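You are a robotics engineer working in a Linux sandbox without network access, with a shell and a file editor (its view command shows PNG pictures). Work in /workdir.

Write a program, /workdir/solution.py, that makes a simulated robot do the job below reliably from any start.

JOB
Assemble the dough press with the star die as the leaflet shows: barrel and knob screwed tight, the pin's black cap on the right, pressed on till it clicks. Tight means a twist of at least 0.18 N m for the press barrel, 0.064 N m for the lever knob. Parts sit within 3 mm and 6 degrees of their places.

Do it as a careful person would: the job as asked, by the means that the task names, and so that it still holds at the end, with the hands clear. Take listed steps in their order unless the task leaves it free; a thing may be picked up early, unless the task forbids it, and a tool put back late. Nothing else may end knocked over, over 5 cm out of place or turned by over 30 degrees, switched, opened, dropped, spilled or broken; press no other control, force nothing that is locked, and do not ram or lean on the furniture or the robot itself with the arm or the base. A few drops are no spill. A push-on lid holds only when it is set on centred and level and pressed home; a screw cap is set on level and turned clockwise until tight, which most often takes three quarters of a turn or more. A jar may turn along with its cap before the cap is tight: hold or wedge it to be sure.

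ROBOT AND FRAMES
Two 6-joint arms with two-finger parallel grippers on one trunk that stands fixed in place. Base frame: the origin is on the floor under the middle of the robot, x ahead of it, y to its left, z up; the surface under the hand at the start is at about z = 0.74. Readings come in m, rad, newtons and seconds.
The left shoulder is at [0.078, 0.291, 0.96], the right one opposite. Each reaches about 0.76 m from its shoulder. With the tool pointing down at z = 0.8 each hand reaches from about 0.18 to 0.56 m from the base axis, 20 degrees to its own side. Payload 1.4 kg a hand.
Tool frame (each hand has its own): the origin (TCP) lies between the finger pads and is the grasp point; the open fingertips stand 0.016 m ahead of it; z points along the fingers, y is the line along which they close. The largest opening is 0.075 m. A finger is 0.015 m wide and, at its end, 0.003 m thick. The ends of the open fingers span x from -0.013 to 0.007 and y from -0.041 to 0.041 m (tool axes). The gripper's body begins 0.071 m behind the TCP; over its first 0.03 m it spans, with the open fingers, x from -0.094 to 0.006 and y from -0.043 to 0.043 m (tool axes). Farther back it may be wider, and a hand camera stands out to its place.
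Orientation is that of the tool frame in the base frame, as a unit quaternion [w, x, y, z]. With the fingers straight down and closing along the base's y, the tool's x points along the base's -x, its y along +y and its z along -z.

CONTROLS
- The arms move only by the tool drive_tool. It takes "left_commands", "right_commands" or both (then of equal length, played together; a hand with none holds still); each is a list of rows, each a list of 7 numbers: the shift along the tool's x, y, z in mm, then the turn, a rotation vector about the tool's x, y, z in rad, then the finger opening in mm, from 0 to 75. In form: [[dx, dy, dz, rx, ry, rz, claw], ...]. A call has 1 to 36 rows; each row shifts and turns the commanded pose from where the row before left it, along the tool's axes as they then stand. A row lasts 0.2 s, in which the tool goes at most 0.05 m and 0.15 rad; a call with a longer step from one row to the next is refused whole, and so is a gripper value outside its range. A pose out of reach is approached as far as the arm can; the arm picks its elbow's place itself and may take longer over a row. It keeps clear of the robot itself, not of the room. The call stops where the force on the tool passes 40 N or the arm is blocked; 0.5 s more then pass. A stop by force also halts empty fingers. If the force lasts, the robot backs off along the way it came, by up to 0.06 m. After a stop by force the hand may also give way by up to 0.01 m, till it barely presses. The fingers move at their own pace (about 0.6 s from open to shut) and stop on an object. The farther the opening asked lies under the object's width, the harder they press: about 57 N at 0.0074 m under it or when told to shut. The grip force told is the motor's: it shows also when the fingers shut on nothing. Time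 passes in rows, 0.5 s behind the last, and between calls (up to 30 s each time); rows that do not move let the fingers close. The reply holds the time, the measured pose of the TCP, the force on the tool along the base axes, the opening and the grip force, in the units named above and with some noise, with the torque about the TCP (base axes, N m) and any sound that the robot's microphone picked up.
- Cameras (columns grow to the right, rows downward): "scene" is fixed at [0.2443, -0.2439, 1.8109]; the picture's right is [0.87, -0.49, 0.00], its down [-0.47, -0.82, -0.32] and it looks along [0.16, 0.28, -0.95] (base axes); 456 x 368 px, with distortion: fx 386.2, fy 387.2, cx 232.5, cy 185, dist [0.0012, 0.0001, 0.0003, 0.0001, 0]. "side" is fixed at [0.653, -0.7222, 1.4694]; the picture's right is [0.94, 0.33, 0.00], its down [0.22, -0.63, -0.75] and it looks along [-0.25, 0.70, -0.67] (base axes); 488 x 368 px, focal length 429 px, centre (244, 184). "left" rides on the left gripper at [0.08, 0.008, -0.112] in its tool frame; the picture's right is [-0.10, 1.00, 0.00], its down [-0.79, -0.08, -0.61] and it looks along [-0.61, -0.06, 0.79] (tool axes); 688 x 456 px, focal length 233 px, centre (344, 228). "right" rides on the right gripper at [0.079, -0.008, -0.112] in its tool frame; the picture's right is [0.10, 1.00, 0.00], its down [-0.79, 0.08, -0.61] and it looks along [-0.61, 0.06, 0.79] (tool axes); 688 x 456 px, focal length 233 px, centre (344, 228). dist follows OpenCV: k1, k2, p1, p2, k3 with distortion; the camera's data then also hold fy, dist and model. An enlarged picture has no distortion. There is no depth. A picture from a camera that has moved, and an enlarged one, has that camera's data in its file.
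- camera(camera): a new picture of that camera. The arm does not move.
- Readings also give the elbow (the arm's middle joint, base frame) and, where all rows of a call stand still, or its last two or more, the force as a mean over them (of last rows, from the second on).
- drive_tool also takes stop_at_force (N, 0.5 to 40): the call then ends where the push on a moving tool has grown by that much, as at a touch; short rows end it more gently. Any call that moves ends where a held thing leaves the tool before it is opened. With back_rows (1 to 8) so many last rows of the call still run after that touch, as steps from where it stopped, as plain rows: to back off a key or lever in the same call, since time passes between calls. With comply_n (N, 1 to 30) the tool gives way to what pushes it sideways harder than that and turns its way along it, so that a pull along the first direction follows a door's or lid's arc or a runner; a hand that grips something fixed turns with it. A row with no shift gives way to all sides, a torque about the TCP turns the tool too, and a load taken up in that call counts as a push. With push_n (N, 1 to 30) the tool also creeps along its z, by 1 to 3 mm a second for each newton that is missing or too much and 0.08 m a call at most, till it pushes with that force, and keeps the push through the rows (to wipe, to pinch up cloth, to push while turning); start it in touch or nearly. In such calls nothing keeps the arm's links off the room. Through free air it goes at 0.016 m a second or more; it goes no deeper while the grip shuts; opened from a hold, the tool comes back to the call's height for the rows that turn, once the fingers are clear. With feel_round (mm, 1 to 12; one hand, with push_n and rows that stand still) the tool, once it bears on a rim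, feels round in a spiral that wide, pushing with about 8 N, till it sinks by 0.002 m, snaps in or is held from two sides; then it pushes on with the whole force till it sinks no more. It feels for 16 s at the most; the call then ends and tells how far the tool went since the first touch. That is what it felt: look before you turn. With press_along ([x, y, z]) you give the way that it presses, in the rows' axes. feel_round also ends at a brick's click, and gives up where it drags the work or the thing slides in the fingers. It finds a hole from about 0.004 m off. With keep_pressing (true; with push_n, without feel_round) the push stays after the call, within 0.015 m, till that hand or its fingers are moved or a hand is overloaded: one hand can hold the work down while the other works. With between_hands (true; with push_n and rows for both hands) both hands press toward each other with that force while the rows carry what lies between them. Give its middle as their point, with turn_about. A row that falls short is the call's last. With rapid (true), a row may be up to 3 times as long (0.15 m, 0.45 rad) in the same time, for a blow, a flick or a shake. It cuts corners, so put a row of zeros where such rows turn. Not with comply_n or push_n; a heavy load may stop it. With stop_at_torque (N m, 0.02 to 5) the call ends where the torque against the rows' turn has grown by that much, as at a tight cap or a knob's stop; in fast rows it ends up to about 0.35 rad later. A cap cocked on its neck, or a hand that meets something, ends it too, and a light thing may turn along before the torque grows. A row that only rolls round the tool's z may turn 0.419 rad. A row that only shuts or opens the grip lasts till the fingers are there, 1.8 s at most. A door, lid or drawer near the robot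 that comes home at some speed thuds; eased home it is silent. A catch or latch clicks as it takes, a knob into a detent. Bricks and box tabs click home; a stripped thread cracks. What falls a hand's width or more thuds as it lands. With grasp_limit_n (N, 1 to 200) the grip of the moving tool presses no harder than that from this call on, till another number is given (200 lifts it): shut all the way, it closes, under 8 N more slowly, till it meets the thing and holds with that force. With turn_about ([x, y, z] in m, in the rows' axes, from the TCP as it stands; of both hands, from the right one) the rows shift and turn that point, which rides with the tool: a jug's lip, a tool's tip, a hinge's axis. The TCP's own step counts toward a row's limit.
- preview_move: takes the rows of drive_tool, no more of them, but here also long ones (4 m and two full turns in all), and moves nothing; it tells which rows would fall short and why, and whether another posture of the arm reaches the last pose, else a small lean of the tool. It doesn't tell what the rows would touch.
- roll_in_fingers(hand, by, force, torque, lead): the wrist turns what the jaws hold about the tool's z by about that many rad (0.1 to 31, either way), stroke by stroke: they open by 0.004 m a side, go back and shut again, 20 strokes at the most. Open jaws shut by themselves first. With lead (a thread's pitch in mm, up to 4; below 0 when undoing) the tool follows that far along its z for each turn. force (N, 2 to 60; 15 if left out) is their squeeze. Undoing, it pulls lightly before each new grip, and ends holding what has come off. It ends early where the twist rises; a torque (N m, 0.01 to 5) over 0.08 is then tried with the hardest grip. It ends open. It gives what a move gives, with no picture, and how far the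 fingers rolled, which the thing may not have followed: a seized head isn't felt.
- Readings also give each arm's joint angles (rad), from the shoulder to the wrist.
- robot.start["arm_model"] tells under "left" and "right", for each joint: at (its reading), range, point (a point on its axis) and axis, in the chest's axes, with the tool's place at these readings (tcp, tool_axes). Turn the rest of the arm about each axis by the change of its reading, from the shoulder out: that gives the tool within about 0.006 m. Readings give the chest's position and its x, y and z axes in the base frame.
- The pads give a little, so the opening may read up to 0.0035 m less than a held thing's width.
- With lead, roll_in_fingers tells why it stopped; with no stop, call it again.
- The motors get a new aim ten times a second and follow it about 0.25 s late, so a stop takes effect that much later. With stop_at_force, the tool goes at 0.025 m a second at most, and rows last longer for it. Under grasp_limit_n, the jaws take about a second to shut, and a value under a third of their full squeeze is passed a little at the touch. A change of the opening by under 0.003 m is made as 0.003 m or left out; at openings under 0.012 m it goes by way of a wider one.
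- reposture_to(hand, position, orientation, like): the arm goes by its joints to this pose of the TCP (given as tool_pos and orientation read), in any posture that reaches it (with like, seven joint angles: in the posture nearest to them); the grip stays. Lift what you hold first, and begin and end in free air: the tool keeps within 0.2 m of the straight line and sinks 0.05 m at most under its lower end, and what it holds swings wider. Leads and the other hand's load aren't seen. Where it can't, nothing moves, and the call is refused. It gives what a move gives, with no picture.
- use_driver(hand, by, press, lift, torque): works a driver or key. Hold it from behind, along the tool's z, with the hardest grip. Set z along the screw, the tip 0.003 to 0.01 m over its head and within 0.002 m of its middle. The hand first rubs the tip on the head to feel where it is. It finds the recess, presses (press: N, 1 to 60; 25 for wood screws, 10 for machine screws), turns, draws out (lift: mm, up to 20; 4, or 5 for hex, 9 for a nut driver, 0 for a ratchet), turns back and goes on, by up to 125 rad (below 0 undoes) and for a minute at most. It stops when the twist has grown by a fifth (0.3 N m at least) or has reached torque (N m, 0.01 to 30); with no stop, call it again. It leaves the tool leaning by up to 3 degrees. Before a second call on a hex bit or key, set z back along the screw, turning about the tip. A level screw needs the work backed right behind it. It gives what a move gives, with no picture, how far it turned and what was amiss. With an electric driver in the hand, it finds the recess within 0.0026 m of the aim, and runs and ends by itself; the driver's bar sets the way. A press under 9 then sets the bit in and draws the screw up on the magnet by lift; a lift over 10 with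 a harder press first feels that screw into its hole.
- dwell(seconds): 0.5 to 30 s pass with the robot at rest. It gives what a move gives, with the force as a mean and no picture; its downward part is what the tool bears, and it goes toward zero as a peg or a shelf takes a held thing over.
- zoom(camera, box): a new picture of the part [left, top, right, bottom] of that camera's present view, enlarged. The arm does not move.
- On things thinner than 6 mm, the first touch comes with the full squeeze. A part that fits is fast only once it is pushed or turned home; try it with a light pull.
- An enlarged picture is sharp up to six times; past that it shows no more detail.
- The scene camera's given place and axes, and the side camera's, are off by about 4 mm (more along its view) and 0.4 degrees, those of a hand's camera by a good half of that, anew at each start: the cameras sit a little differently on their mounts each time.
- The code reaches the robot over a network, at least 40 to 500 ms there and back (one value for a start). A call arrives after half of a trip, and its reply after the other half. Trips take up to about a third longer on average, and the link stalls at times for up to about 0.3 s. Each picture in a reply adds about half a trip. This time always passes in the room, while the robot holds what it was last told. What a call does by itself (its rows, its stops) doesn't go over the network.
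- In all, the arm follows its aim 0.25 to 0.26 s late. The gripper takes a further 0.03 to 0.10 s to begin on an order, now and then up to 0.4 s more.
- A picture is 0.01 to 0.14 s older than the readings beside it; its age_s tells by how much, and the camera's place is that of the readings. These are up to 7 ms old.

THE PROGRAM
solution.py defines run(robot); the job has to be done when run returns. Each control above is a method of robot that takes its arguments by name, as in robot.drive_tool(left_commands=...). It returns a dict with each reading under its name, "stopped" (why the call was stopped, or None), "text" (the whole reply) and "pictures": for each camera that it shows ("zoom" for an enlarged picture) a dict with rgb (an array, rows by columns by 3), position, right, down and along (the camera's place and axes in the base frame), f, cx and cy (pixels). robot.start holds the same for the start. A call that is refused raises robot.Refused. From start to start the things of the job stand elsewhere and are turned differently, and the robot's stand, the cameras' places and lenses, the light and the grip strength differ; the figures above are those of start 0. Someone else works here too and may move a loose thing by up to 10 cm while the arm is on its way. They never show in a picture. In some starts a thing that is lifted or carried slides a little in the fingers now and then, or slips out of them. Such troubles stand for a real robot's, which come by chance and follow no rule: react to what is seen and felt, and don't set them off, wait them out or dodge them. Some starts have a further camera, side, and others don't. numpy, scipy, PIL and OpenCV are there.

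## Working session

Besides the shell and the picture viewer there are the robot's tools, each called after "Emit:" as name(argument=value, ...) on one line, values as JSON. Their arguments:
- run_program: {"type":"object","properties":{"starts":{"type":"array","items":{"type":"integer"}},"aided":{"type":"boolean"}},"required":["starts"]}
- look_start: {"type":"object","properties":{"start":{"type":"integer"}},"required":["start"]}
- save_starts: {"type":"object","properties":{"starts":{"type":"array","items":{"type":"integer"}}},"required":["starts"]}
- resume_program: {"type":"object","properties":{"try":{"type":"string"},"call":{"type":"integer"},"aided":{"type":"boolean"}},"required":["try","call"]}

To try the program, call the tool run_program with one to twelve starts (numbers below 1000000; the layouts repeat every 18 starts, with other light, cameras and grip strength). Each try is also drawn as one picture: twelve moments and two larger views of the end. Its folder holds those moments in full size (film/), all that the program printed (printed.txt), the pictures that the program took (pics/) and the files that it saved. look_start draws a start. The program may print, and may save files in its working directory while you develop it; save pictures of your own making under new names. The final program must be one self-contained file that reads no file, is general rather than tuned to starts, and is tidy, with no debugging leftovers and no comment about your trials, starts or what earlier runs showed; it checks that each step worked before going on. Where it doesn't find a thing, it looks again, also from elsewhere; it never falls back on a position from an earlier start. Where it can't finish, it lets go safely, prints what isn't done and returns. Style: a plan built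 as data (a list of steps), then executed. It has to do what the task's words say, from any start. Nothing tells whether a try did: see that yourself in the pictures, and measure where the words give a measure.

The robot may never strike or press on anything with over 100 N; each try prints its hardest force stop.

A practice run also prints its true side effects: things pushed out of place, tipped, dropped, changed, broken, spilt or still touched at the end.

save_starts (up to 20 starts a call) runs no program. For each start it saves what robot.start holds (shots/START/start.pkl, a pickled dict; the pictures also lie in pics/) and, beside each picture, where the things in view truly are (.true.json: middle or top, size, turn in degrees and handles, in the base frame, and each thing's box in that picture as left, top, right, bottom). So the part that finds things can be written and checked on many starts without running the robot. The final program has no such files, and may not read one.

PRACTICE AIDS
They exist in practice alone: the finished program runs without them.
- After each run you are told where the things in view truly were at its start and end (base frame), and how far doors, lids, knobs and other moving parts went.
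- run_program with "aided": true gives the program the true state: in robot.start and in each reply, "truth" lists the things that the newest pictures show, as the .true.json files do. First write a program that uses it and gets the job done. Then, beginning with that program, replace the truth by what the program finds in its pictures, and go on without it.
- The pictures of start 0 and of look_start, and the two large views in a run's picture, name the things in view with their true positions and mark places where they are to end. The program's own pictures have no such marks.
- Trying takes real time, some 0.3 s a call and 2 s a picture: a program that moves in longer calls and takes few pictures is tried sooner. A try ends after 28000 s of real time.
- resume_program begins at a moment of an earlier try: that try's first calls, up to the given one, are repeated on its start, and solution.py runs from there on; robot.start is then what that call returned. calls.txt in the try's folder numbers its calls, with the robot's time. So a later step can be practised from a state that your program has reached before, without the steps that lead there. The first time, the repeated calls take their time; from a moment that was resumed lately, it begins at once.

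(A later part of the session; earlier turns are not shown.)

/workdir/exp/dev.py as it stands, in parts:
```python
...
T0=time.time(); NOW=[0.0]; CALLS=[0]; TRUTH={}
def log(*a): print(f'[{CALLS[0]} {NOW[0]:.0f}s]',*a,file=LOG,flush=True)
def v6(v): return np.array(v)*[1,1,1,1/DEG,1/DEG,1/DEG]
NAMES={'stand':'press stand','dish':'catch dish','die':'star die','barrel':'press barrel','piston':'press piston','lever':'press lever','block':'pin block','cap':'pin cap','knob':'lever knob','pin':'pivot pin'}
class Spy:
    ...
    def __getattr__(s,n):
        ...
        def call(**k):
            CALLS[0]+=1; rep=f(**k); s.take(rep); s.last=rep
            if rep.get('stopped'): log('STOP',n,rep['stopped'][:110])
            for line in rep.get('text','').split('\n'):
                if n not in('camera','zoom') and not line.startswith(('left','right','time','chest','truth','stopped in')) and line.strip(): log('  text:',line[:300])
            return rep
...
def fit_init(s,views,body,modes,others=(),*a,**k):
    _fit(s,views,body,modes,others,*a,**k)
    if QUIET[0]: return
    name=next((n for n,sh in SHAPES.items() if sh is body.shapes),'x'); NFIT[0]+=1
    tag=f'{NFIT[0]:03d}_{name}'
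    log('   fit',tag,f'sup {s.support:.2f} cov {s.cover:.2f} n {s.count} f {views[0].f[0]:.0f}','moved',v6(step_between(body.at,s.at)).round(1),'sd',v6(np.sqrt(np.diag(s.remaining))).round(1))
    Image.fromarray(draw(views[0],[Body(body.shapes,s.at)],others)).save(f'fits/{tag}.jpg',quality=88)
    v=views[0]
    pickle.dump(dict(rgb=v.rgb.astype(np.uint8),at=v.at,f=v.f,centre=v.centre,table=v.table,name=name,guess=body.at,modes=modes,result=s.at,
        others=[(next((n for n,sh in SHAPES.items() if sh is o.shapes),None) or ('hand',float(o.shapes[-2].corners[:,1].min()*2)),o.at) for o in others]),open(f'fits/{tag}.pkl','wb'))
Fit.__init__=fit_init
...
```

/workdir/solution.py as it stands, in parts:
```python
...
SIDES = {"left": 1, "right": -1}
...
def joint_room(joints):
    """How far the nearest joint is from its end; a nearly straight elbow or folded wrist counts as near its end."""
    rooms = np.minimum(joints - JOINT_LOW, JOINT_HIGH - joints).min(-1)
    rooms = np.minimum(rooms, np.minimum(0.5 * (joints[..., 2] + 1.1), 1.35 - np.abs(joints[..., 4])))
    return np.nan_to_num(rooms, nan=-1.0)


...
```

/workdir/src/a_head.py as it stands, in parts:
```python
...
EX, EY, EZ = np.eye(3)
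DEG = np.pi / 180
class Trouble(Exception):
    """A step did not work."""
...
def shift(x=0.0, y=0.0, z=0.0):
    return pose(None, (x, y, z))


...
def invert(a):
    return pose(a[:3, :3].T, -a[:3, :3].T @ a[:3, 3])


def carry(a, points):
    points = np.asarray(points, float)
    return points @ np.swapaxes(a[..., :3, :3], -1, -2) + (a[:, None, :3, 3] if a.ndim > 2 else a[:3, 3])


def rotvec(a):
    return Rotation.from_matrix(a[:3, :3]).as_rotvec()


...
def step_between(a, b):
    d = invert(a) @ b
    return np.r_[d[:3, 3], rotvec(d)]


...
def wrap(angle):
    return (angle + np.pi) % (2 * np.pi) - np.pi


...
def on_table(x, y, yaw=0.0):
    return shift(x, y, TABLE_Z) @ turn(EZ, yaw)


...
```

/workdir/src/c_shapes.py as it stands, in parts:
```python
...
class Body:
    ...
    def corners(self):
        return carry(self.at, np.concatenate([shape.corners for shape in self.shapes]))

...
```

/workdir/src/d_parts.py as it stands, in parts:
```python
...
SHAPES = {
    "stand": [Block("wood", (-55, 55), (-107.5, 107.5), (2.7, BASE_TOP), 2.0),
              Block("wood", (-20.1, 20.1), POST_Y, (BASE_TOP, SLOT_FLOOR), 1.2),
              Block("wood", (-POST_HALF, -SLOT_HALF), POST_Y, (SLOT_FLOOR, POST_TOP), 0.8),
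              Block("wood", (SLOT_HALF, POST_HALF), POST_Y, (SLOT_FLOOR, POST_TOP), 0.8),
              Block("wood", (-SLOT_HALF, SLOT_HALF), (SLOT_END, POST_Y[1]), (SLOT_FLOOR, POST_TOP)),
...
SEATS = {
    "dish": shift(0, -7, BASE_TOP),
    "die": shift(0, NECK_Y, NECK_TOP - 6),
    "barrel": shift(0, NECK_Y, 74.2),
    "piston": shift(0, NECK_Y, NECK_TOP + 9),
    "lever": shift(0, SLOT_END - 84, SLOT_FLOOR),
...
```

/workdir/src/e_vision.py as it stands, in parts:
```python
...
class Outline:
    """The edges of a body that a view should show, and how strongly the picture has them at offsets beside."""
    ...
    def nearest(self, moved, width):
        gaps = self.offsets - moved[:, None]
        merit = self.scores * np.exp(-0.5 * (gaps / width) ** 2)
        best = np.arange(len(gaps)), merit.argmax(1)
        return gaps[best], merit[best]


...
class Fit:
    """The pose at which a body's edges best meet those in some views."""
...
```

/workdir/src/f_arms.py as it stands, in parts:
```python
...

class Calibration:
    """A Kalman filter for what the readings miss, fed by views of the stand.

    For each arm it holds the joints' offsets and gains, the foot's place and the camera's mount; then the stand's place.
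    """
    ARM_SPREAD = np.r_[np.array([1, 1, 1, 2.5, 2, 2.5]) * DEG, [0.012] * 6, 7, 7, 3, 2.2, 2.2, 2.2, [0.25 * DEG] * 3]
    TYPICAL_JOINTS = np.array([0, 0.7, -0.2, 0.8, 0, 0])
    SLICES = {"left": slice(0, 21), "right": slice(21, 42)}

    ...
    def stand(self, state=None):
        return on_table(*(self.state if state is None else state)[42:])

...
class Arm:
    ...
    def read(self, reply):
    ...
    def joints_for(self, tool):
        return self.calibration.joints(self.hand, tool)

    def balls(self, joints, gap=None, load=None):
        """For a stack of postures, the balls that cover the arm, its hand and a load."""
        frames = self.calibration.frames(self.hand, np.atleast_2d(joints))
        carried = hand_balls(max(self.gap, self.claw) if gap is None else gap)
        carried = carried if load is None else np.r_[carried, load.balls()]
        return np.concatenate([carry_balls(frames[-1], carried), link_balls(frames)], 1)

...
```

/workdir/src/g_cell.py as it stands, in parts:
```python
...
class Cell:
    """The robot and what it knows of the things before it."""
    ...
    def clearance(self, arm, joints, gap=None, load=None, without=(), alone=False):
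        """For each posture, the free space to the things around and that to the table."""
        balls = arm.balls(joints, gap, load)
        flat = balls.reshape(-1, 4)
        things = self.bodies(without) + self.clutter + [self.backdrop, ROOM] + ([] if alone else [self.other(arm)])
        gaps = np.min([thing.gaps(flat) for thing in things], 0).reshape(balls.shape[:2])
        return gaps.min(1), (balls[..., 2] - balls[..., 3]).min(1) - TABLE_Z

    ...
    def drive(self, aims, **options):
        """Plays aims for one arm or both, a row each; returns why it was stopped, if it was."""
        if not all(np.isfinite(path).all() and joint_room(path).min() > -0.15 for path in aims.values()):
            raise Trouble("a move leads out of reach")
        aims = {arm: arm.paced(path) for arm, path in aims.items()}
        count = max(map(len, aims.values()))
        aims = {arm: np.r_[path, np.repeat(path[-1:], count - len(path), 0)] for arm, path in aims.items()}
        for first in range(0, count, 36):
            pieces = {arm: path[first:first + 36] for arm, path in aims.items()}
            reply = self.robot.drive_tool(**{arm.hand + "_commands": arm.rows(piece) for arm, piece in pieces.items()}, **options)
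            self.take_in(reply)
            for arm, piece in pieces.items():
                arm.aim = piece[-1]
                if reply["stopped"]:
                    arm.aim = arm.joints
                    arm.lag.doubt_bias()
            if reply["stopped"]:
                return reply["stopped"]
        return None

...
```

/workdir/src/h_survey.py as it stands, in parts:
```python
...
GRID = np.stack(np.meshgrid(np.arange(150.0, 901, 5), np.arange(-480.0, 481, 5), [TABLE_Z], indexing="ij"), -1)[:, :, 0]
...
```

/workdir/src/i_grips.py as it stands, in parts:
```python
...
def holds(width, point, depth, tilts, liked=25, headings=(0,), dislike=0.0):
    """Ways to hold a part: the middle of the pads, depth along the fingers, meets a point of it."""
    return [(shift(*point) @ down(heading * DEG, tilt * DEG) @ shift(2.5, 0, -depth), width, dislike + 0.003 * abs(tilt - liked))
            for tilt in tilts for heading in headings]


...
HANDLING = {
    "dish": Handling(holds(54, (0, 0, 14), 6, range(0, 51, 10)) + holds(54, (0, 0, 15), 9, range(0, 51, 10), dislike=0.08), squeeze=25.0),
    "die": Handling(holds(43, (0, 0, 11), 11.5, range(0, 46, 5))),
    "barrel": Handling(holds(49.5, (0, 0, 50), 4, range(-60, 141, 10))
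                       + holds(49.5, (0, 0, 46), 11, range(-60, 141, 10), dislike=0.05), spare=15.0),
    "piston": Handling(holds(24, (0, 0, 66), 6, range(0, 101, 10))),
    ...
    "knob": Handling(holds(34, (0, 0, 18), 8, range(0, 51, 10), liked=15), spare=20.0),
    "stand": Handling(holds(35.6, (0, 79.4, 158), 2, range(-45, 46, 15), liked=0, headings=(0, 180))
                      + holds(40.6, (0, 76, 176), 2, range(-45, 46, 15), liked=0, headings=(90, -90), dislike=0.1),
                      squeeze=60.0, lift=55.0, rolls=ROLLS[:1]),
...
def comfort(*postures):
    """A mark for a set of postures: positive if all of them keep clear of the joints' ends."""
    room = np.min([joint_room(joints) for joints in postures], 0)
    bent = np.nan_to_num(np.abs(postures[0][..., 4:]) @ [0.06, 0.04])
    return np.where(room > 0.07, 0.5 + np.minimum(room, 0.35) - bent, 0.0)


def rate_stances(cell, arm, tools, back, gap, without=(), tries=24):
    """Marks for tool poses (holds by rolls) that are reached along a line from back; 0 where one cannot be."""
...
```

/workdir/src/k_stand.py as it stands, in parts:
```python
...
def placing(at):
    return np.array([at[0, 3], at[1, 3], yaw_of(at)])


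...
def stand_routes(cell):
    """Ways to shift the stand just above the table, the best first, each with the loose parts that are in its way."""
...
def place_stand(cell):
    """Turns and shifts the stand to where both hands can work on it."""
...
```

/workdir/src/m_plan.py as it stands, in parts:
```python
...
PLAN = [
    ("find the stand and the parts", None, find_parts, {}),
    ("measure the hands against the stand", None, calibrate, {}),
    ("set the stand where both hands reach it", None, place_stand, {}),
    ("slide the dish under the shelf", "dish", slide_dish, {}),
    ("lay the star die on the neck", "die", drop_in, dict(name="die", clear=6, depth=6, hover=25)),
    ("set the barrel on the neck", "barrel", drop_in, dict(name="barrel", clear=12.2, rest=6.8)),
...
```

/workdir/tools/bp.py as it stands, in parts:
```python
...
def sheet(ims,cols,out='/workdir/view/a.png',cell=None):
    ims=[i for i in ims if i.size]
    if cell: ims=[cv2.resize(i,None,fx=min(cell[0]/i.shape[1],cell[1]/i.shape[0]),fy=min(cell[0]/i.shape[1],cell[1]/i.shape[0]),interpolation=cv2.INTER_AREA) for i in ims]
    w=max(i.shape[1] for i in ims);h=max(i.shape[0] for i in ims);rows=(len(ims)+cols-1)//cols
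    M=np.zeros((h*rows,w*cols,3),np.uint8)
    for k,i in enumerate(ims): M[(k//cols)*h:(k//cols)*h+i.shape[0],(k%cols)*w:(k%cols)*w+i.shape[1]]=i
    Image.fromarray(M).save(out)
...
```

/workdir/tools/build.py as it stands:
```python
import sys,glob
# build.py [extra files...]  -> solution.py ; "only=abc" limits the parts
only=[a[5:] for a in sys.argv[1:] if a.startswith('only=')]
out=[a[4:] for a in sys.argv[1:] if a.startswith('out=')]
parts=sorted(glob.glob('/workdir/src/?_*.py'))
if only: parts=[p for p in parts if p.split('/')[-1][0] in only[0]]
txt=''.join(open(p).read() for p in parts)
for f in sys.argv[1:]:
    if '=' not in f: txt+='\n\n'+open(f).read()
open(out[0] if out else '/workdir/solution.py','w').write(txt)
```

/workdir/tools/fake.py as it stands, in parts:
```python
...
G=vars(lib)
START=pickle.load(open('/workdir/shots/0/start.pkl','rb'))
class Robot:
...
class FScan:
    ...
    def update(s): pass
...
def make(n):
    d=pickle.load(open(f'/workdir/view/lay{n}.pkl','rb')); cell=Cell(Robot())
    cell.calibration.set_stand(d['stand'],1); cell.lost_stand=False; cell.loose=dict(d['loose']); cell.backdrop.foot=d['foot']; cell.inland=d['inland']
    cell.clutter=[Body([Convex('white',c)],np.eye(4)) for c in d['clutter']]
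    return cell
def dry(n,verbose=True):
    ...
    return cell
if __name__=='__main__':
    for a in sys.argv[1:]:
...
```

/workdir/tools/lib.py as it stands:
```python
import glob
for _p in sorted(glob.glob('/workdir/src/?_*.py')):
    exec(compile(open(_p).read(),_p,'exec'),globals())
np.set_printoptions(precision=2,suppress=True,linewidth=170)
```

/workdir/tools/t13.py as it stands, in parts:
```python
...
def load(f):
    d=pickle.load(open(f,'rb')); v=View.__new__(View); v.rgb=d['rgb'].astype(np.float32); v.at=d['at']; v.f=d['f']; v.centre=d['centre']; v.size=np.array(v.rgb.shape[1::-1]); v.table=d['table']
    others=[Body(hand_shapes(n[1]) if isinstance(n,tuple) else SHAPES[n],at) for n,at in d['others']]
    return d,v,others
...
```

```bash
cd /workdir/tools && export OMP_NUM_THREADS=1 OPENBLAS_NUM_THREADS=1; (timeout 550 python3 fake.py -q 0 1 2 3 4 5 6 8 > /tmp/f1.txt 2>&1 &) ; timeout 550 python3 fake.py -q 9 10 11 12 13 14 15 16 17 > /tmp/f2.txt 2>&1; sleep 20; cat /tmp/f1.txt /tmp/f2.txt
```

```text
LAYOUT 0 cpu 14s move 487s stand [484.63  67.5  -89.71] carries 0 rests 1

LAYOUT 1 cpu 14s move 524s stand [ 470.   40. -105.] carries 2 rests 1

LAYOUT 2 cpu 3s move 41s stand [545.11 -11.67 -79.78] carries 0 rests 0
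TROUBLE set the stand where both hands no way to carry the stand place_stand<dry
TROUBLE set the stand where both hands no way to carry the stand place_stand<dry
TROUBLE set the stand where both hands no way to carry the stand place_stand<dry
TROUBLE set the stand where both hands no way to carry the stand place_stand<dry
GAVE UP
LAYOUT 3 cpu 15s move 531s stand [ 470.   30. -105.] carries 2 rests 2

LAYOUT 4 cpu 22s move 557s stand [ 510.   80. -109.] carries 1 rests 5
TROUBLE set the stand where both hands no free way for the left arm route<route<travel<park<approach<pick<set_aside<place_stand<dry
LAYOUT 5 cpu 9s move 463s stand [505.6   80.1  -92.63] carries 0 rests 1

LAYOUT 6 cpu 9s move 502s stand [ 460.   30. -105.] carries 2 rests 1

LAYOUT 8 cpu 10s move 476s stand [480.  20. -97.] carries 1 rests 1

LAYOUT 9 cpu 3s move 118s stand [ 470.   40. -105.] carries 1 rests 0
TROUBLE slide the dish under the shelf no way to push the dish best<nudge<slide_dish<dry
TROUBLE slide the dish under the shelf no way to push the dish best<nudge<slide_dish<dry
TROUBLE slide the dish under the shelf no way to push the dish best<nudge<slide_dish<dry
TROUBLE slide the dish under the shelf no way to push the dish best<nudge<slide_dish<dry
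GAVE UP
LAYOUT 10 cpu 3s move 41s stand [548.72  15.15 -93.73] carries 0 rests 0
TROUBLE set the stand where both hands no way to carry the stand place_stand<dry
TROUBLE set the stand where both hands no way to carry the stand place_stand<dry
TROUBLE set the stand where both hands no way to carry the stand place_stand<dry
TROUBLE set the stand where both hands no way to carry the stand place_stand<dry
GAVE UP
LAYOUT 11 cpu 14s move 502s stand [ 470.   50. -105.] carries 1 rests 2

LAYOUT 12 cpu 17s move 561s stand [ 430.   40. -105.] carries 2 rests 2

LAYOUT 13 cpu 15s move 507s stand [ 470.  -40. -105.] carries 1 rests 2

LAYOUT 14 cpu 17s move 545s stand [ 470.   80. -105.] carries 2 rests 2

LAYOUT 15 cpu 9s move 462s stand [495.99  34.08 -95.71] carries 0 rests 1

LAYOUT 16 cpu 6s move 84s stand [612.52  81.73  -1.31] carries 0 rests 2
TROUBLE set the stand where both hands no way to carry the stand place_stand<dry
TROUBLE set the stand where both hands no way to carry the stand place_stand<dry
TROUBLE set the stand where both hands no way to carry the stand place_stand<dry
TROUBLE set the stand where both hands no way to carry the stand place_stand<dry
GAVE UP
LAYOUT 17 cpu 13s move 510s stand [ 480.   70. -105.] carries 1 rests 2
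```

```bash
cd /workdir/tools && cat > t17.py <<'EOF'
from fake import *
np.set_printoptions(linewidth=220)
for n in (2,10,16):
    cell=make(n); h=HANDLING['stand']
    routes=stand_routes(cell); print(n,[ (round(r[0],1),r[2]) for r in routes[:6]])
    path=routes[0][1]; print((path*[1,1,1/DEG])[[0,4,11,18,22]])
    tools=np.array([on_table(*p) for p in path])[None]@h.holds[:,None]
    for arm in cell.arms.values():
        m=rate_stances(cell,arm,tools,h.lift*EZ,h.wide,['stand'],len(path))
        c=comfort(*[arm.joints_for(shift(z=z)@tools.reshape(-1,4,4)) for z in (0,55)]).reshape(m.shape)
        print(arm.hand,'start',m[:,0],'\n comf',c[:,0],'\n best along',m.max(0))
EOF
python3 t17.py
```

```text
2 [(np.float64(0.5), []), (np.float64(0.5), []), (np.float64(0.6), []), (np.float64(0.6), []), (np.float64(0.6), []), (np.float64(0.6), [])]
[[ 545.11  -11.67  -79.78]
 [ 545.11  -11.67  -79.78]
 [ 522.55   -0.84  -92.39]
 [ 500.     10.   -105.  ]
 [ 500.     10.   -105.  ]]
left start [0. 0. 0. 0. 0. 0. 0. 0. 0. 0. 0. 0. 0. 0. 0. 0. 0. 0. 0. 0. 0. 0. 0. 0. 0. 0. 0. 0.] 
 comf [0. 0. 0. 0. 0. 0. 0. 0. 0. 0. 0. 0. 0. 0. 0. 0. 0. 0. 0. 0. 0. 0. 0. 0. 0. 0. 0. 0.] 
 best along [0.   0.   0.   0.   0.   0.   0.   0.   0.   0.   0.   0.   0.   0.   0.54 0.58 0.61 0.64 0.67 0.67 0.67 0.67 0.67]
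right start [0. 0. 0. 0. 0. 0. 0. 0. 0. 0. 0. 0. 0. 0. 0. 0. 0. 0. 0. 0. 0. 0. 0. 0. 0. 0. 0. 0.] 
 comf [0. 0. 0. 0. 0. 0. 0. 0. 0. 0. 0. 0. 0. 0. 0. 0. 0. 0. 0. 0. 0. 0. 0. 0. 0. 0. 0. 0.] 
 best along [0. 0. 0. 0. 0. 0. 0. 0. 0. 0. 0. 0. 0. 0. 0. 0. 0. 0. 0. 0. 0. 0. 0.]
10 [(np.float64(0.4), []), (np.float64(0.5), []), (np.float64(0.6), []), (np.float64(0.6), []), (np.float64(0.6), []), (np.float64(0.7), [])]
[[ 548.72   15.15  -93.73]
 [ 548.72   15.15  -93.73]
 [ 524.36   17.58  -99.37]
 [ 500.     20.   -105.  ]
 [ 500.     20.   -105.  ]]
left start [0. 0. 0. 0. 0. 0. 0. 0. 0. 0. 0. 0. 0. 0. 0. 0. 0. 0. 0. 0. 0. 0. 0. 0. 0. 0. 0. 0.] 
 comf [0. 0. 0. 0. 0. 0. 0. 0. 0. 0. 0. 0. 0. 0. 0. 0. 0. 0. 0. 0. 0. 0. 0. 0. 0. 0. 0. 0.] 
 best along [0.   0.   0.   0.   0.   0.   0.   0.   0.   0.   0.   0.   0.57 0.6  0.62 0.64 0.66 0.68 0.7  0.7  0.7  0.7  0.7 ]
right start [0. 0. 0. 0. 0. 0. 0. 0. 0. 0. 0. 0. 0. 0. 0. 0. 0. 0. 0. 0. 0. 0. 0. 0. 0. 0. 0. 0.] 
 comf [0. 0. 0. 0. 0. 0. 0. 0. 0. 0. 0. 0. 0. 0. 0. 0. 0. 0. 0. 0. 0. 0. 0. 0. 0. 0. 0. 0.] 
 best along [0. 0. 0. 0. 0. 0. 0. 0. 0. 0. 0. 0. 0. 0. 0. 0. 0. 0. 0. 0. 0. 0. 0.]
16 [(np.float64(2.1), ['die']), (np.float64(2.5), ['die']), (np.float64(3.0), ['die', 'piston']), (np.float64(3.0), ['dish', 'die']), (np.float64(3.0), ['die', 'piston']), (np.float64(3.1), ['die', 'piston'])]
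[[ 612.52   81.73   -1.31]
 [ 612.52   81.73   -1.31]
 [ 556.26   30.86  -51.15]
 [ 500.    -20.   -101.  ]
 [ 500.    -20.   -101.  ]]
left start [0.   0.   0.   0.   0.   0.   0.   0.   0.   0.   0.   0.   0.83 0.   0.   0.   0.   0.   0.   0.   0.   0.   0.   0.   0.   0.   0.   0.  ] 
 comf [0.   0.   0.   0.   0.   0.   0.   0.   0.   0.   0.   0.   0.83 0.   0.   0.   0.   0.   0.   0.   0.   0.   0.   0.   0.   0.   0.   0.  ] 
 best along [0.83 0.83 0.83 0.83 0.83 0.84 0.85 0.83 0.79 0.74 0.68 0.61 0.   0.   0.   0.   0.   0.   0.   0.   0.   0.   0.  ]
right start [0. 0. 0. 0. 0. 0. 0. 0. 0. 0. 0. 0. 0. 0. 0. 0. 0. 0. 0. 0. 0. 0. 0. 0. 0. 0. 0. 0.] 
 comf [0. 0. 0. 0. 0. 0. 0. 0. 0. 0. 0. 0. 0. 0. 0. 0. 0. 0. 0. 0. 0. 0. 0. 0. 0. 0. 0. 0.] 
 best along [0.   0.   0.   0.   0.   0.   0.   0.   0.   0.   0.   0.   0.   0.   0.   0.   0.   0.55 0.58 0.58 0.58 0.58 0.58]
```

```bash
cd /workdir && python3 - <<'EOF'
p='src/i_grips.py'; s=open(p).read()
s=s.replace("holds(35.6, (0, 79.4, 158), 2, range(-45, 46, 15), liked=0, headings=(0, 180))","holds(35.6, (0, 79.4, 158), 2, range(-45, 76, 15), liked=0, headings=(0, 180))")
s=s.replace("holds(40.6, (0, 76, 176), 2, range(-45, 46, 15), liked=0, headings=(90, -90), dislike=0.1)","holds(40.6, (0, 76, 176), 2, range(-45, 76, 15), liked=0, headings=(90, -90), dislike=0.1)")
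open(p,'w').write(s)
EOF
cd tools; export OMP_NUM_THREADS=1 OPENBLAS_NUM_THREADS=1; python3 fake.py 2 10 16 | grep -E "LAYOUT|stand|TROUB"
cat > t18.py <<'EOF'
from fake import *
np.set_printoptions(linewidth=220)
cell=dry(9,False)
h=HANDLING['nudge']; end=SEATS['dish']@shift(y=-27)
tools=cell.stand@end@h.holds
way=cell.stand[:3,:3]@np.array([0,-70,0])
for arm in cell.arms.values():
    for s in (0,1):
        j=arm.joints_for(shift(*way*s)@tools); print(arm.hand,s,joint_room(j)); ok=np.isfinite(j).all(1)
        print(cell.clearance(arm,j[ok],0,without=['dish'],alone=True))
print({n:a[:2,3] for n,a in cell.loose.items()})
EOF
python3 t18.py
```

```text
LAYOUT 2 cpu 13s move 487s stand [ 500.   10. -105.] carries 1 rests 1
done find the stand and the parts 0.0s cpu 6s
   stand_routes 0.5 [] 0.5s
   carry_stand left hold 34 [545.11 -11.67 -79.78] -> [ 500.   10. -105.] 0.1s
done set the stand where both hands 0.7s cpu 22s
LAYOUT 10 cpu 17s move 529s stand [ 500.   20. -105.] carries 1 rests 3
done find the stand and the parts 0.0s cpu 6s
   stand_routes 0.4 [] 0.6s
   carry_stand left hold 34 [548.72  15.15 -93.73] -> [ 500.   20. -105.] 0.1s
done set the stand where both hands 0.7s cpu 20s
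LAYOUT 16 cpu 16s move 175s stand [ 500.  -20. -101.] carries 2 rests 5
done find the stand and the parts 0.0s cpu 6s
   stand_routes 2.1 ['die'] 0.7s
   stand_routes 1.1 [] 0.7s
   carry_stand left hold 14 [612.52  81.73  -1.31] -> [572.33  45.39 -36.91] 0.2s
   stand_routes 1.0 [] 0.6s
   carry_stand right hold 34 [572.33  45.39 -36.91] -> [ 500.  -20. -101.] 0.3s
done set the stand where both hands 3.1s cpu 66s
TROUBLE set the barrel on the neck no way to take the barrel plan_carry<g<fetch<drop_in<dry
TROUBLE set the barrel on the neck no way to take the barrel plan_carry<g<fetch<drop_in<dry
TROUBLE set the barrel on the neck no way to take the barrel plan_carry<g<fetch<drop_in<dry
TROUBLE set the barrel on the neck no way to take the barrel plan_carry<g<fetch<drop_in<dry
LAYOUT 9 cpu 3s move 119s stand [ 470.   40. -105.] carries 1 rests 0
TROUBLE slide the dish under the shelf no way to push the dish best<nudge<slide_dish<dry
TROUBLE slide the dish under the shelf no way to push the dish best<nudge<slide_dish<dry
TROUBLE slide the dish under the shelf no way to push the dish best<nudge<slide_dish<dry
TROUBLE slide the dish under the shelf no way to push the dish best<nudge<slide_dish<dry
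GAVE UP
left 0 [0.7  0.23 0.8  0.24 0.84 0.25 0.74 0.28 0.4  0.16]
(array([ -1.31,  -1.31,   3.59,   3.59,   0.16,   2.06,  -5.88,  -5.88, -20.74, -20.69]), array([28.33, 28.33, 27.88, 27.88, 27.48, 27.48, 27.14, 27.14, 21.36, 21.36]))
left 1 [ 0.85  0.17  0.73  0.17  0.6   0.18  0.51  0.22  0.28 -0.1 ]
(array([ -3.03,  -3.61,  -6.63,  -6.76, -12.07,  -5.78, -17.35,  -7.21, -32.45, -27.05]), array([28.33, 28.33, 27.88, 27.88, 27.48, 27.48, 27.14, 27.14, 21.36, 21.36]))
right 0 [-0.58  0.23 -0.6   0.31 -0.61  0.36 -0.58  0.4  -0.51  0.26]
(array([ -1.31,  -1.31,   3.59,   3.59,   0.16,   2.06,  -5.88,  -5.88, -20.74, -20.69]), array([28.33, 28.33, 27.88, 27.88, 27.48, 27.48, 27.14, 27.14, 21.36, 21.36]))
right 1 [-0.74  0.32 -0.79  0.36 -0.82  0.38 -0.85  0.4  -0.86  0.22]
(array([ -3.03,  -3.61,  -6.63,  -6.76, -12.07,  -5.78, -17.35,  -7.21, -14.7 , -15.07]), array([28.33, 28.33, 27.88, 27.88, 27.48, 27.48, 27.14, 27.14, 21.36, 21.36]))
{'pin': array([317.16,  76.74]), 'block': array([317.29,  76.44]), 'die': array([ 391.59, -153.98]), 'barrel': array([ 569.25, -155.92]), 'piston': array([279.18,   3.99]), 'lever': array([447.97, 185.45]), 'cap': array([ 417.76, -257.23]), 'knob': array([ 471.77, -100.24]), 'noodle die': array([ 323.36, -151.23])}
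```

```bash
cd /workdir/tools; export OMP_NUM_THREADS=1 OPENBLAS_NUM_THREADS=1; cat > top.py <<'EOF'
from fake import *
COL={'stand':(200,150,80),'dish':(170,70,30),'die':(240,210,0),'barrel':(40,90,220),'piston':(255,255,255),'lever':(30,170,60),'pin':(255,140,0),'cap':(0,0,0),'knob':(220,0,0),'block':(150,110,60),'noodle die':(160,60,200)}
def top(cell,label=''):
    k=0.5; im=np.full((300,420,3),150,np.uint8)
    def px(p): return np.c_[(470-p[:,1])*k,(760-p[:,0])*k].astype(np.int32)
    m=GRID[cell.inland>0]; 
    for u,v in px(m):
        if 0<=u<420 and 0<=v<300: im[v-1:v+2,u-1:u+2]=(175,190,200)
    cv2.polylines(im,[px(np.c_[cell.backdrop.foot,GRID[0,:,1]])],False,(255,0,255))
    for c in cell.clutter: cv2.polylines(im,[cv2.convexHull(px(c.corners()))],True,(255,0,0))
    for n,at in {'stand':cell.stand,**cell.loose}.items():
        for i,s in enumerate(SHAPES[n][:2]): cv2.fillConvexPoly(im,cv2.convexHull(px(carry(at,s.balls()[:,:3]))),tuple(int(c*(1-0.3*i)) for c in COL[n]))
    cv2.putText(im,label,(5,20),0,0.6,(0,0,0),2)
    return im
if __name__=='__main__':
    ims=[]
    for n in map(int,sys.argv[1:]):
        cell=make(n); a=top(cell,str(n))
        try: place_stand(cell)
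        except Trouble as e: print(n,e)
        ims+=[a,top(cell)]
    sheet(ims,4)
EOF
python3 top.py 16 9 4 13 6 12 14 3
```

```text
(no output)
```

View /workdir/view/a.png

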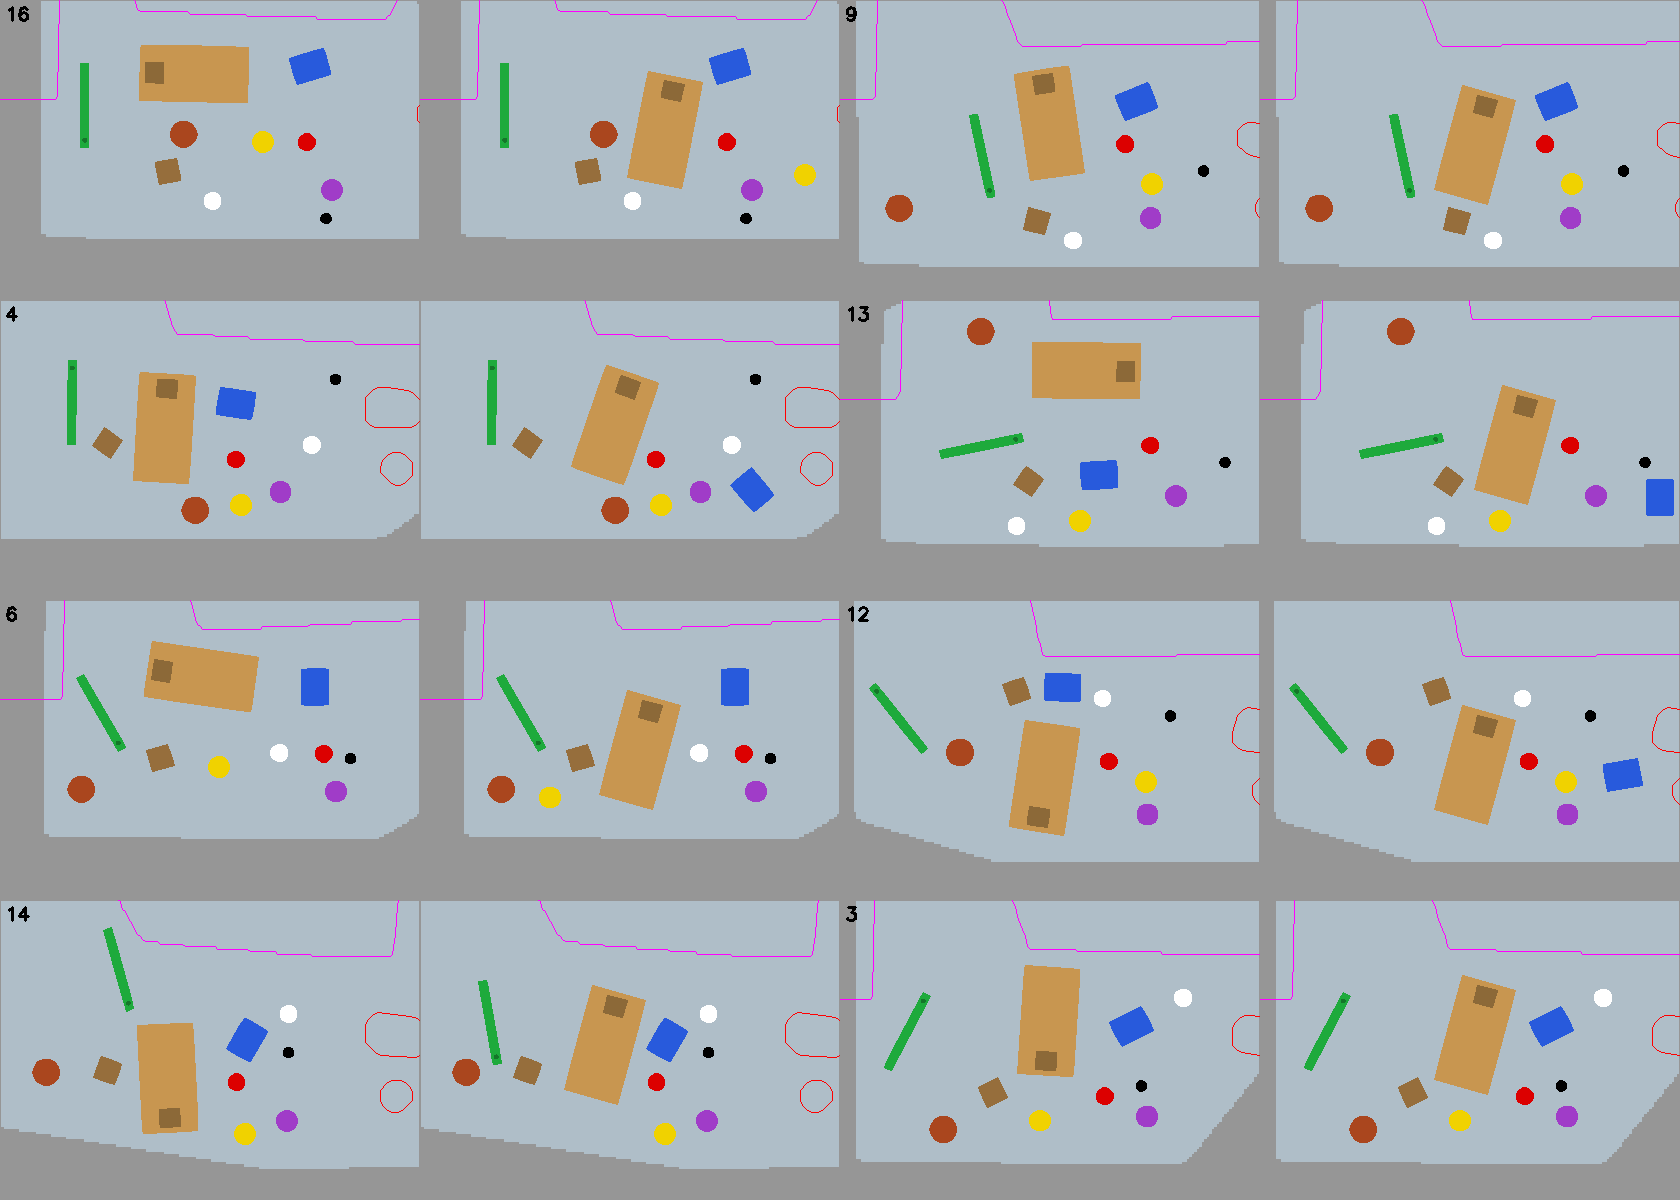

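```bash
cd /workdir; ls runs/026_start7/pics | head -4; ls runs/026_start7/pics | tail -4; cat > exp/wrap.py <<'EOF'
import pickle, time, os, sys, traceback, builtins
from PIL import Image
np.set_printoptions(precision=2,suppress=True,linewidth=200)
LOG=open('log.txt','w')
NOW=[0.0]; CALLS=[0]; TRUTH={}; NPIC=[0]; CPU0=time.process_time()
def log(*a): builtins.print(f'[{CALLS[0]} {NOW[0]:.0f}s]',*a,file=LOG,flush=True)
def print(*a):
    log('PRINT',*a)
    if not str(a[0]).startswith('done'): builtins.print(f'[{CALLS[0]} {NOW[0]:.0f}s]',*a)
def v6(v): return (np.array(v)*[1,1,1,1/DEG,1/DEG,1/DEG]).round(1)
NAMES={'stand':'press stand','dish':'catch dish','die':'star die','barrel':'press barrel','piston':'press piston','lever':'press lever','block':'pin block','cap':'pin cap','knob':'lever knob','pin':'pivot pin','noodle die':'noodle die'}
class Spy:
    def __init__(s,r):
        s.r=r; s.start=r.start; s.Refused=r.Refused; s.take(r.start)
    def take(s,rep):
        if 'time_s' in rep: NOW[0]=rep['time_s']
        for t in rep.get('truth') or []:
            old=TRUTH.get(t['name']); TRUTH[t['name']]=t
            if old and 'centre' in t:
                d=1000*np.linalg.norm(np.subtract(t['centre'],old['centre'])); held=[NAMES.get(a.part) for a in CELL[0].arms.values()] if CELL else []
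                if d>4 and t['name'] not in held: log('  TRUE-MOVE',t['name'],f'{d:.0f} mm to',(1000*np.array(t['centre'])).round(),'tilt',t.get('tilt'))
    def __getattr__(s,n):
        f=getattr(s.r,n)
        def call(**k):
            CALLS[0]+=1; rep=f(**k); s.take(rep)
            if rep.get('stopped'): log('STOP',n,rep['stopped'][:140])
            for line in rep.get('text','').split('\n'):
                if n not in('camera','zoom') and not line.startswith(('left','right','time','chest','truth','stopped in')) and line.strip(): log('  text:',line[:200])
            if n=='drive_tool':
                builtins.print(CALLS[0],{x:y for x,y in k.items() if 'commands' not in x},*[f"{h} n{len(k[h+'_commands'])} claw {k[h+'_commands'][-1][6]:.0f} pos {1000*np.array(rep[h+'_tool_pos'])} F {np.array(rep[h+'_force'])} T {np.array(rep[h+'_torque'])} gap {1000*rep[h+'_finger_gap']:.1f} grip {rep[h+'_grasp_force']}" for h in SIDES if h+'_commands' in k],file=MOVES,flush=True)
            return rep
        return call
MOVES=open('moves.txt','w'); CELL=[]
def draw(view,body,others):
    im=view.rgb.clip(0,255).astype(np.uint8)
    o=Outline(view,body,list(others),4,4.0)
    if len(o.points):
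        g,m=o.nearest(np.zeros(len(o.points)),1.5)
        for p,mm,w in zip(o.pixels,m,o.worth):
            cv2.circle(im,tuple(np.rint(p*16).astype(int)),14,((0,255,0) if w==1 else (0,255,255)) if mm>0.25 else (255,0,255),-1,cv2.LINE_AA,4)
    return im
os.makedirs('fits',exist_ok=True); NFIT=[0]
def shape_name(shapes):
    for n,sh in SHAPES.items():
        if sh is shapes: return n
        if len(shapes)==1 and shapes[0] is sh[-1]: return n+'-'
    return ('hand',float(shapes[-2].corners[:,1].min()*2))
_fit=Fit.__init__
def fit_init(s,views,body,modes,others=(),*a,**k):
    _fit(s,views,body,modes,others,*a,**k)
    name=shape_name(body.shapes); NFIT[0]+=1; tag=f'{NFIT[0]:04d}_{name}'.replace(' ','_')
    log('     fit',tag,'ok ' if s.good else 'BAD',f'sup {s.support:.2f} cov {s.cover:.2f} n {s.count} f {views[0].f[0]:.0f}','moved',v6(step_between(body.at,s.at)),'sd',v6(np.sqrt(np.diag(s.remaining))),sys._getframe(1).f_code.co_name)
    v=views[0]
    pickle.dump(dict(call=getattr(v,'call',None),at=v.at,f=v.f,centre=v.centre,table=v.table,name=name,guess=body.at,modes=modes,result=s.at,others=[(shape_name(o.shapes),o.at) for o in others]),open(f'fits/{tag}.pkl','wb'))
Fit.__init__=fit_init
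_picture=Cell.picture
def picture(s,*a,**k):
    v=_picture(s,*a,**k); v.call=CALLS[0]-BASE[0]; return v
Cell.picture=picture; BASE=[0]
def brief(x):
    if isinstance(x,Arm): return x.hand
    if isinstance(x,(str,int,bool)) or x is None: return str(x)
    if isinstance(x,(float,np.floating)): return f'{x:.2f}'
    if isinstance(x,np.ndarray): return str(v6(np.r_[x[:3,3],rotvec(x)])) if x.shape==(4,4) else str(x.round(1)) if x.size<7 else '..'
    if isinstance(x,tuple): return '('+', '.join(map(brief,x))+')'
    if isinstance(x,Carry): return f'<{x.name} {x.arm.hand} hold {x.hold} mark {x.mark:.2f} rest {None if x.rest is None else x.rest[:3,3].round()}>'
    return '' if isinstance(x,Cell) else '..'
DEPTH=[0]
def trace(name,args=True):
    f=globals()[name]
    def g(*a,**k):
        DEPTH[0]+=1
        try: r=f(*a,**k)
        finally: DEPTH[0]-=1
        extra=''
        if name in('slide','wiggle'): extra='off '+str(carry(invert(a[2])@a[1].tool,a[1].tip).round(1))
        if name=='stroke': extra=f'T {a[1].torque} angle {r[0]/DEG:.0f}'
        log(' '*DEPTH[0],name,*[brief(x) for x in a if not(isinstance(x,np.ndarray) and x.shape==(4,4))],'->',brief(r),extra); return r
    globals()[name]=g
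for _n in TRACED if 'TRACED' in globals() else 'plan_carry pick put_down carry_stand survey enter bottom slide wiggle inspect nudge hold_post advance_pin touch_pin stroke_plan stroke see_threaded look_from make_room'.split():
    if _n in globals(): trace(_n)
_tr=Trouble.__init__
def tr_init(s,*a):
    _tr(s,*a); log('TROUBLE',a[0],'<'.join(f.name for f in traceback.extract_stack()[-2::-1] if f.name not in('g','step'))[:110])
Trouble.__init__=tr_init
def enc(x):
    if isinstance(x,Spy): return ('spy',)
    if isinstance(x,Calibration) and enc.cal: return ('cal',)
    if isinstance(x,list) and x and any(x is s for s in SHAPES.values()): return ('shapes',shape_name(x))
    if type(x).__name__ in globals() and type(x).__module__==Cell.__module__:
        if isinstance(x,Calibration): enc.cal=True
        return ('obj',type(x).__name__,{k:enc(v) for k,v in vars(x).items()})
    if isinstance(x,dict): return ('dict',{k:enc(v) for k,v in x.items()})
    if isinstance(x,list): return ('list',[enc(v) for v in x])
    return ('raw',x)
def dec(t,spy):
    if t[0]=='spy': return spy
    if t[0]=='cal': return dec.cal
    if t[0]=='shapes': return SHAPES[t[1]]
    if t[0]=='dict': return {k:dec(v,spy) for k,v in t[1].items()}
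    if t[0]=='list': return [dec(v,spy) for v in t[1]]
    if t[0]=='raw': return t[1]
    c=globals()[t[1]]; o=c.__new__(c)
    if t[1]=='Calibration': dec.cal=o
    o.__dict__.update({k:dec(v,spy) for k,v in t[2].items()}); return o
def save(cell,i):
    enc.cal=False
    pickle.dump(dict(cell=enc(cell),calls=CALLS[0],step=i,truth=TRUTH),open(f'cp_{CALLS[0]}.pkl','wb'))
def true_report(cell):
    s=TRUTH.get('press stand')
    if not s: return
    S=on_table(*1000*np.array(s['centre'][:2]),s['yaw']*DEG)
    log('  true stand',placing(S)*[1,1,1/DEG],'believed',placing(cell.stand)*[1,1,1/DEG],*[f"{n} {carry(invert(S),1000*np.array(TRUTH[NAMES[n]]['centre'])).round(1)}" for n in list(cell.mounted)[-2:] if NAMES[n] in TRUTH])
_run=run
def run(robot):
    spy=Spy(robot); skip=set(); _Cell=Cell.__init__
    if RESUME:
        d=pickle.load(open(RESUME,'rb')); spy.start=pickle.load(open(os.path.dirname(RESUME)+'/start.pkl','rb')); CALLS[0]=d['calls']; TRUTH.update(d['truth']); skip=set(range(d['step']))
    pickle.dump(spy.start,open('start.pkl','wb'))
    def init(s,r):
        _Cell(s,r); CELL.append(s)
        if RESUME: s.__dict__.update(dec(d['cell'],spy).__dict__)
    Cell.__init__=init
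    for i,entry in enumerate(PLAN):
        def step(cell,i=i,action=entry[2],**o):
            if i in skip or i>LAST and i<len(PLAN)-1: return skip.discard(i)
            log('STEP',i,PLAN[i][0],f'cpu {time.process_time()-CPU0:.0f}'); save(cell,i)
            action(cell,**o); true_report(cell)
        PLAN[i]=(*entry[:2],step,*entry[3:])
    try: _run(spy)
    except Exception:
        log(traceback.format_exc()); builtins.print(traceback.format_exc()[-900:])
    builtins.print('end',CALLS[0],f'{NOW[0]:.0f}s cpu {time.process_time()-CPU0:.0f}')
EOF
cat > tools/dev.sh <<'EOF'
#!/bin/bash
# dev.sh LAST [checkpoint]
cd /workdir; r=None; [ -n "$2" ] && r="'/workdir/runs/$2'"
echo "LAST=$1; RESUME=$r" > /tmp/opts.py
python3 tools/build.py /tmp/opts.py exp/wrap.py && cd /tmp && python3 -c "import sys; sys.path.insert(0,'/workdir'); sys.dont_write_bytecode=True; import solution"
EOF
chmod +x tools/dev.sh; tools/dev.sh 2
```

```text
716_zoom.json
716_zoom.png
717_zoom.json
717_zoom.png
759_zoom.json
759_zoom.png
760_zoom.json
760_zoom.png
```

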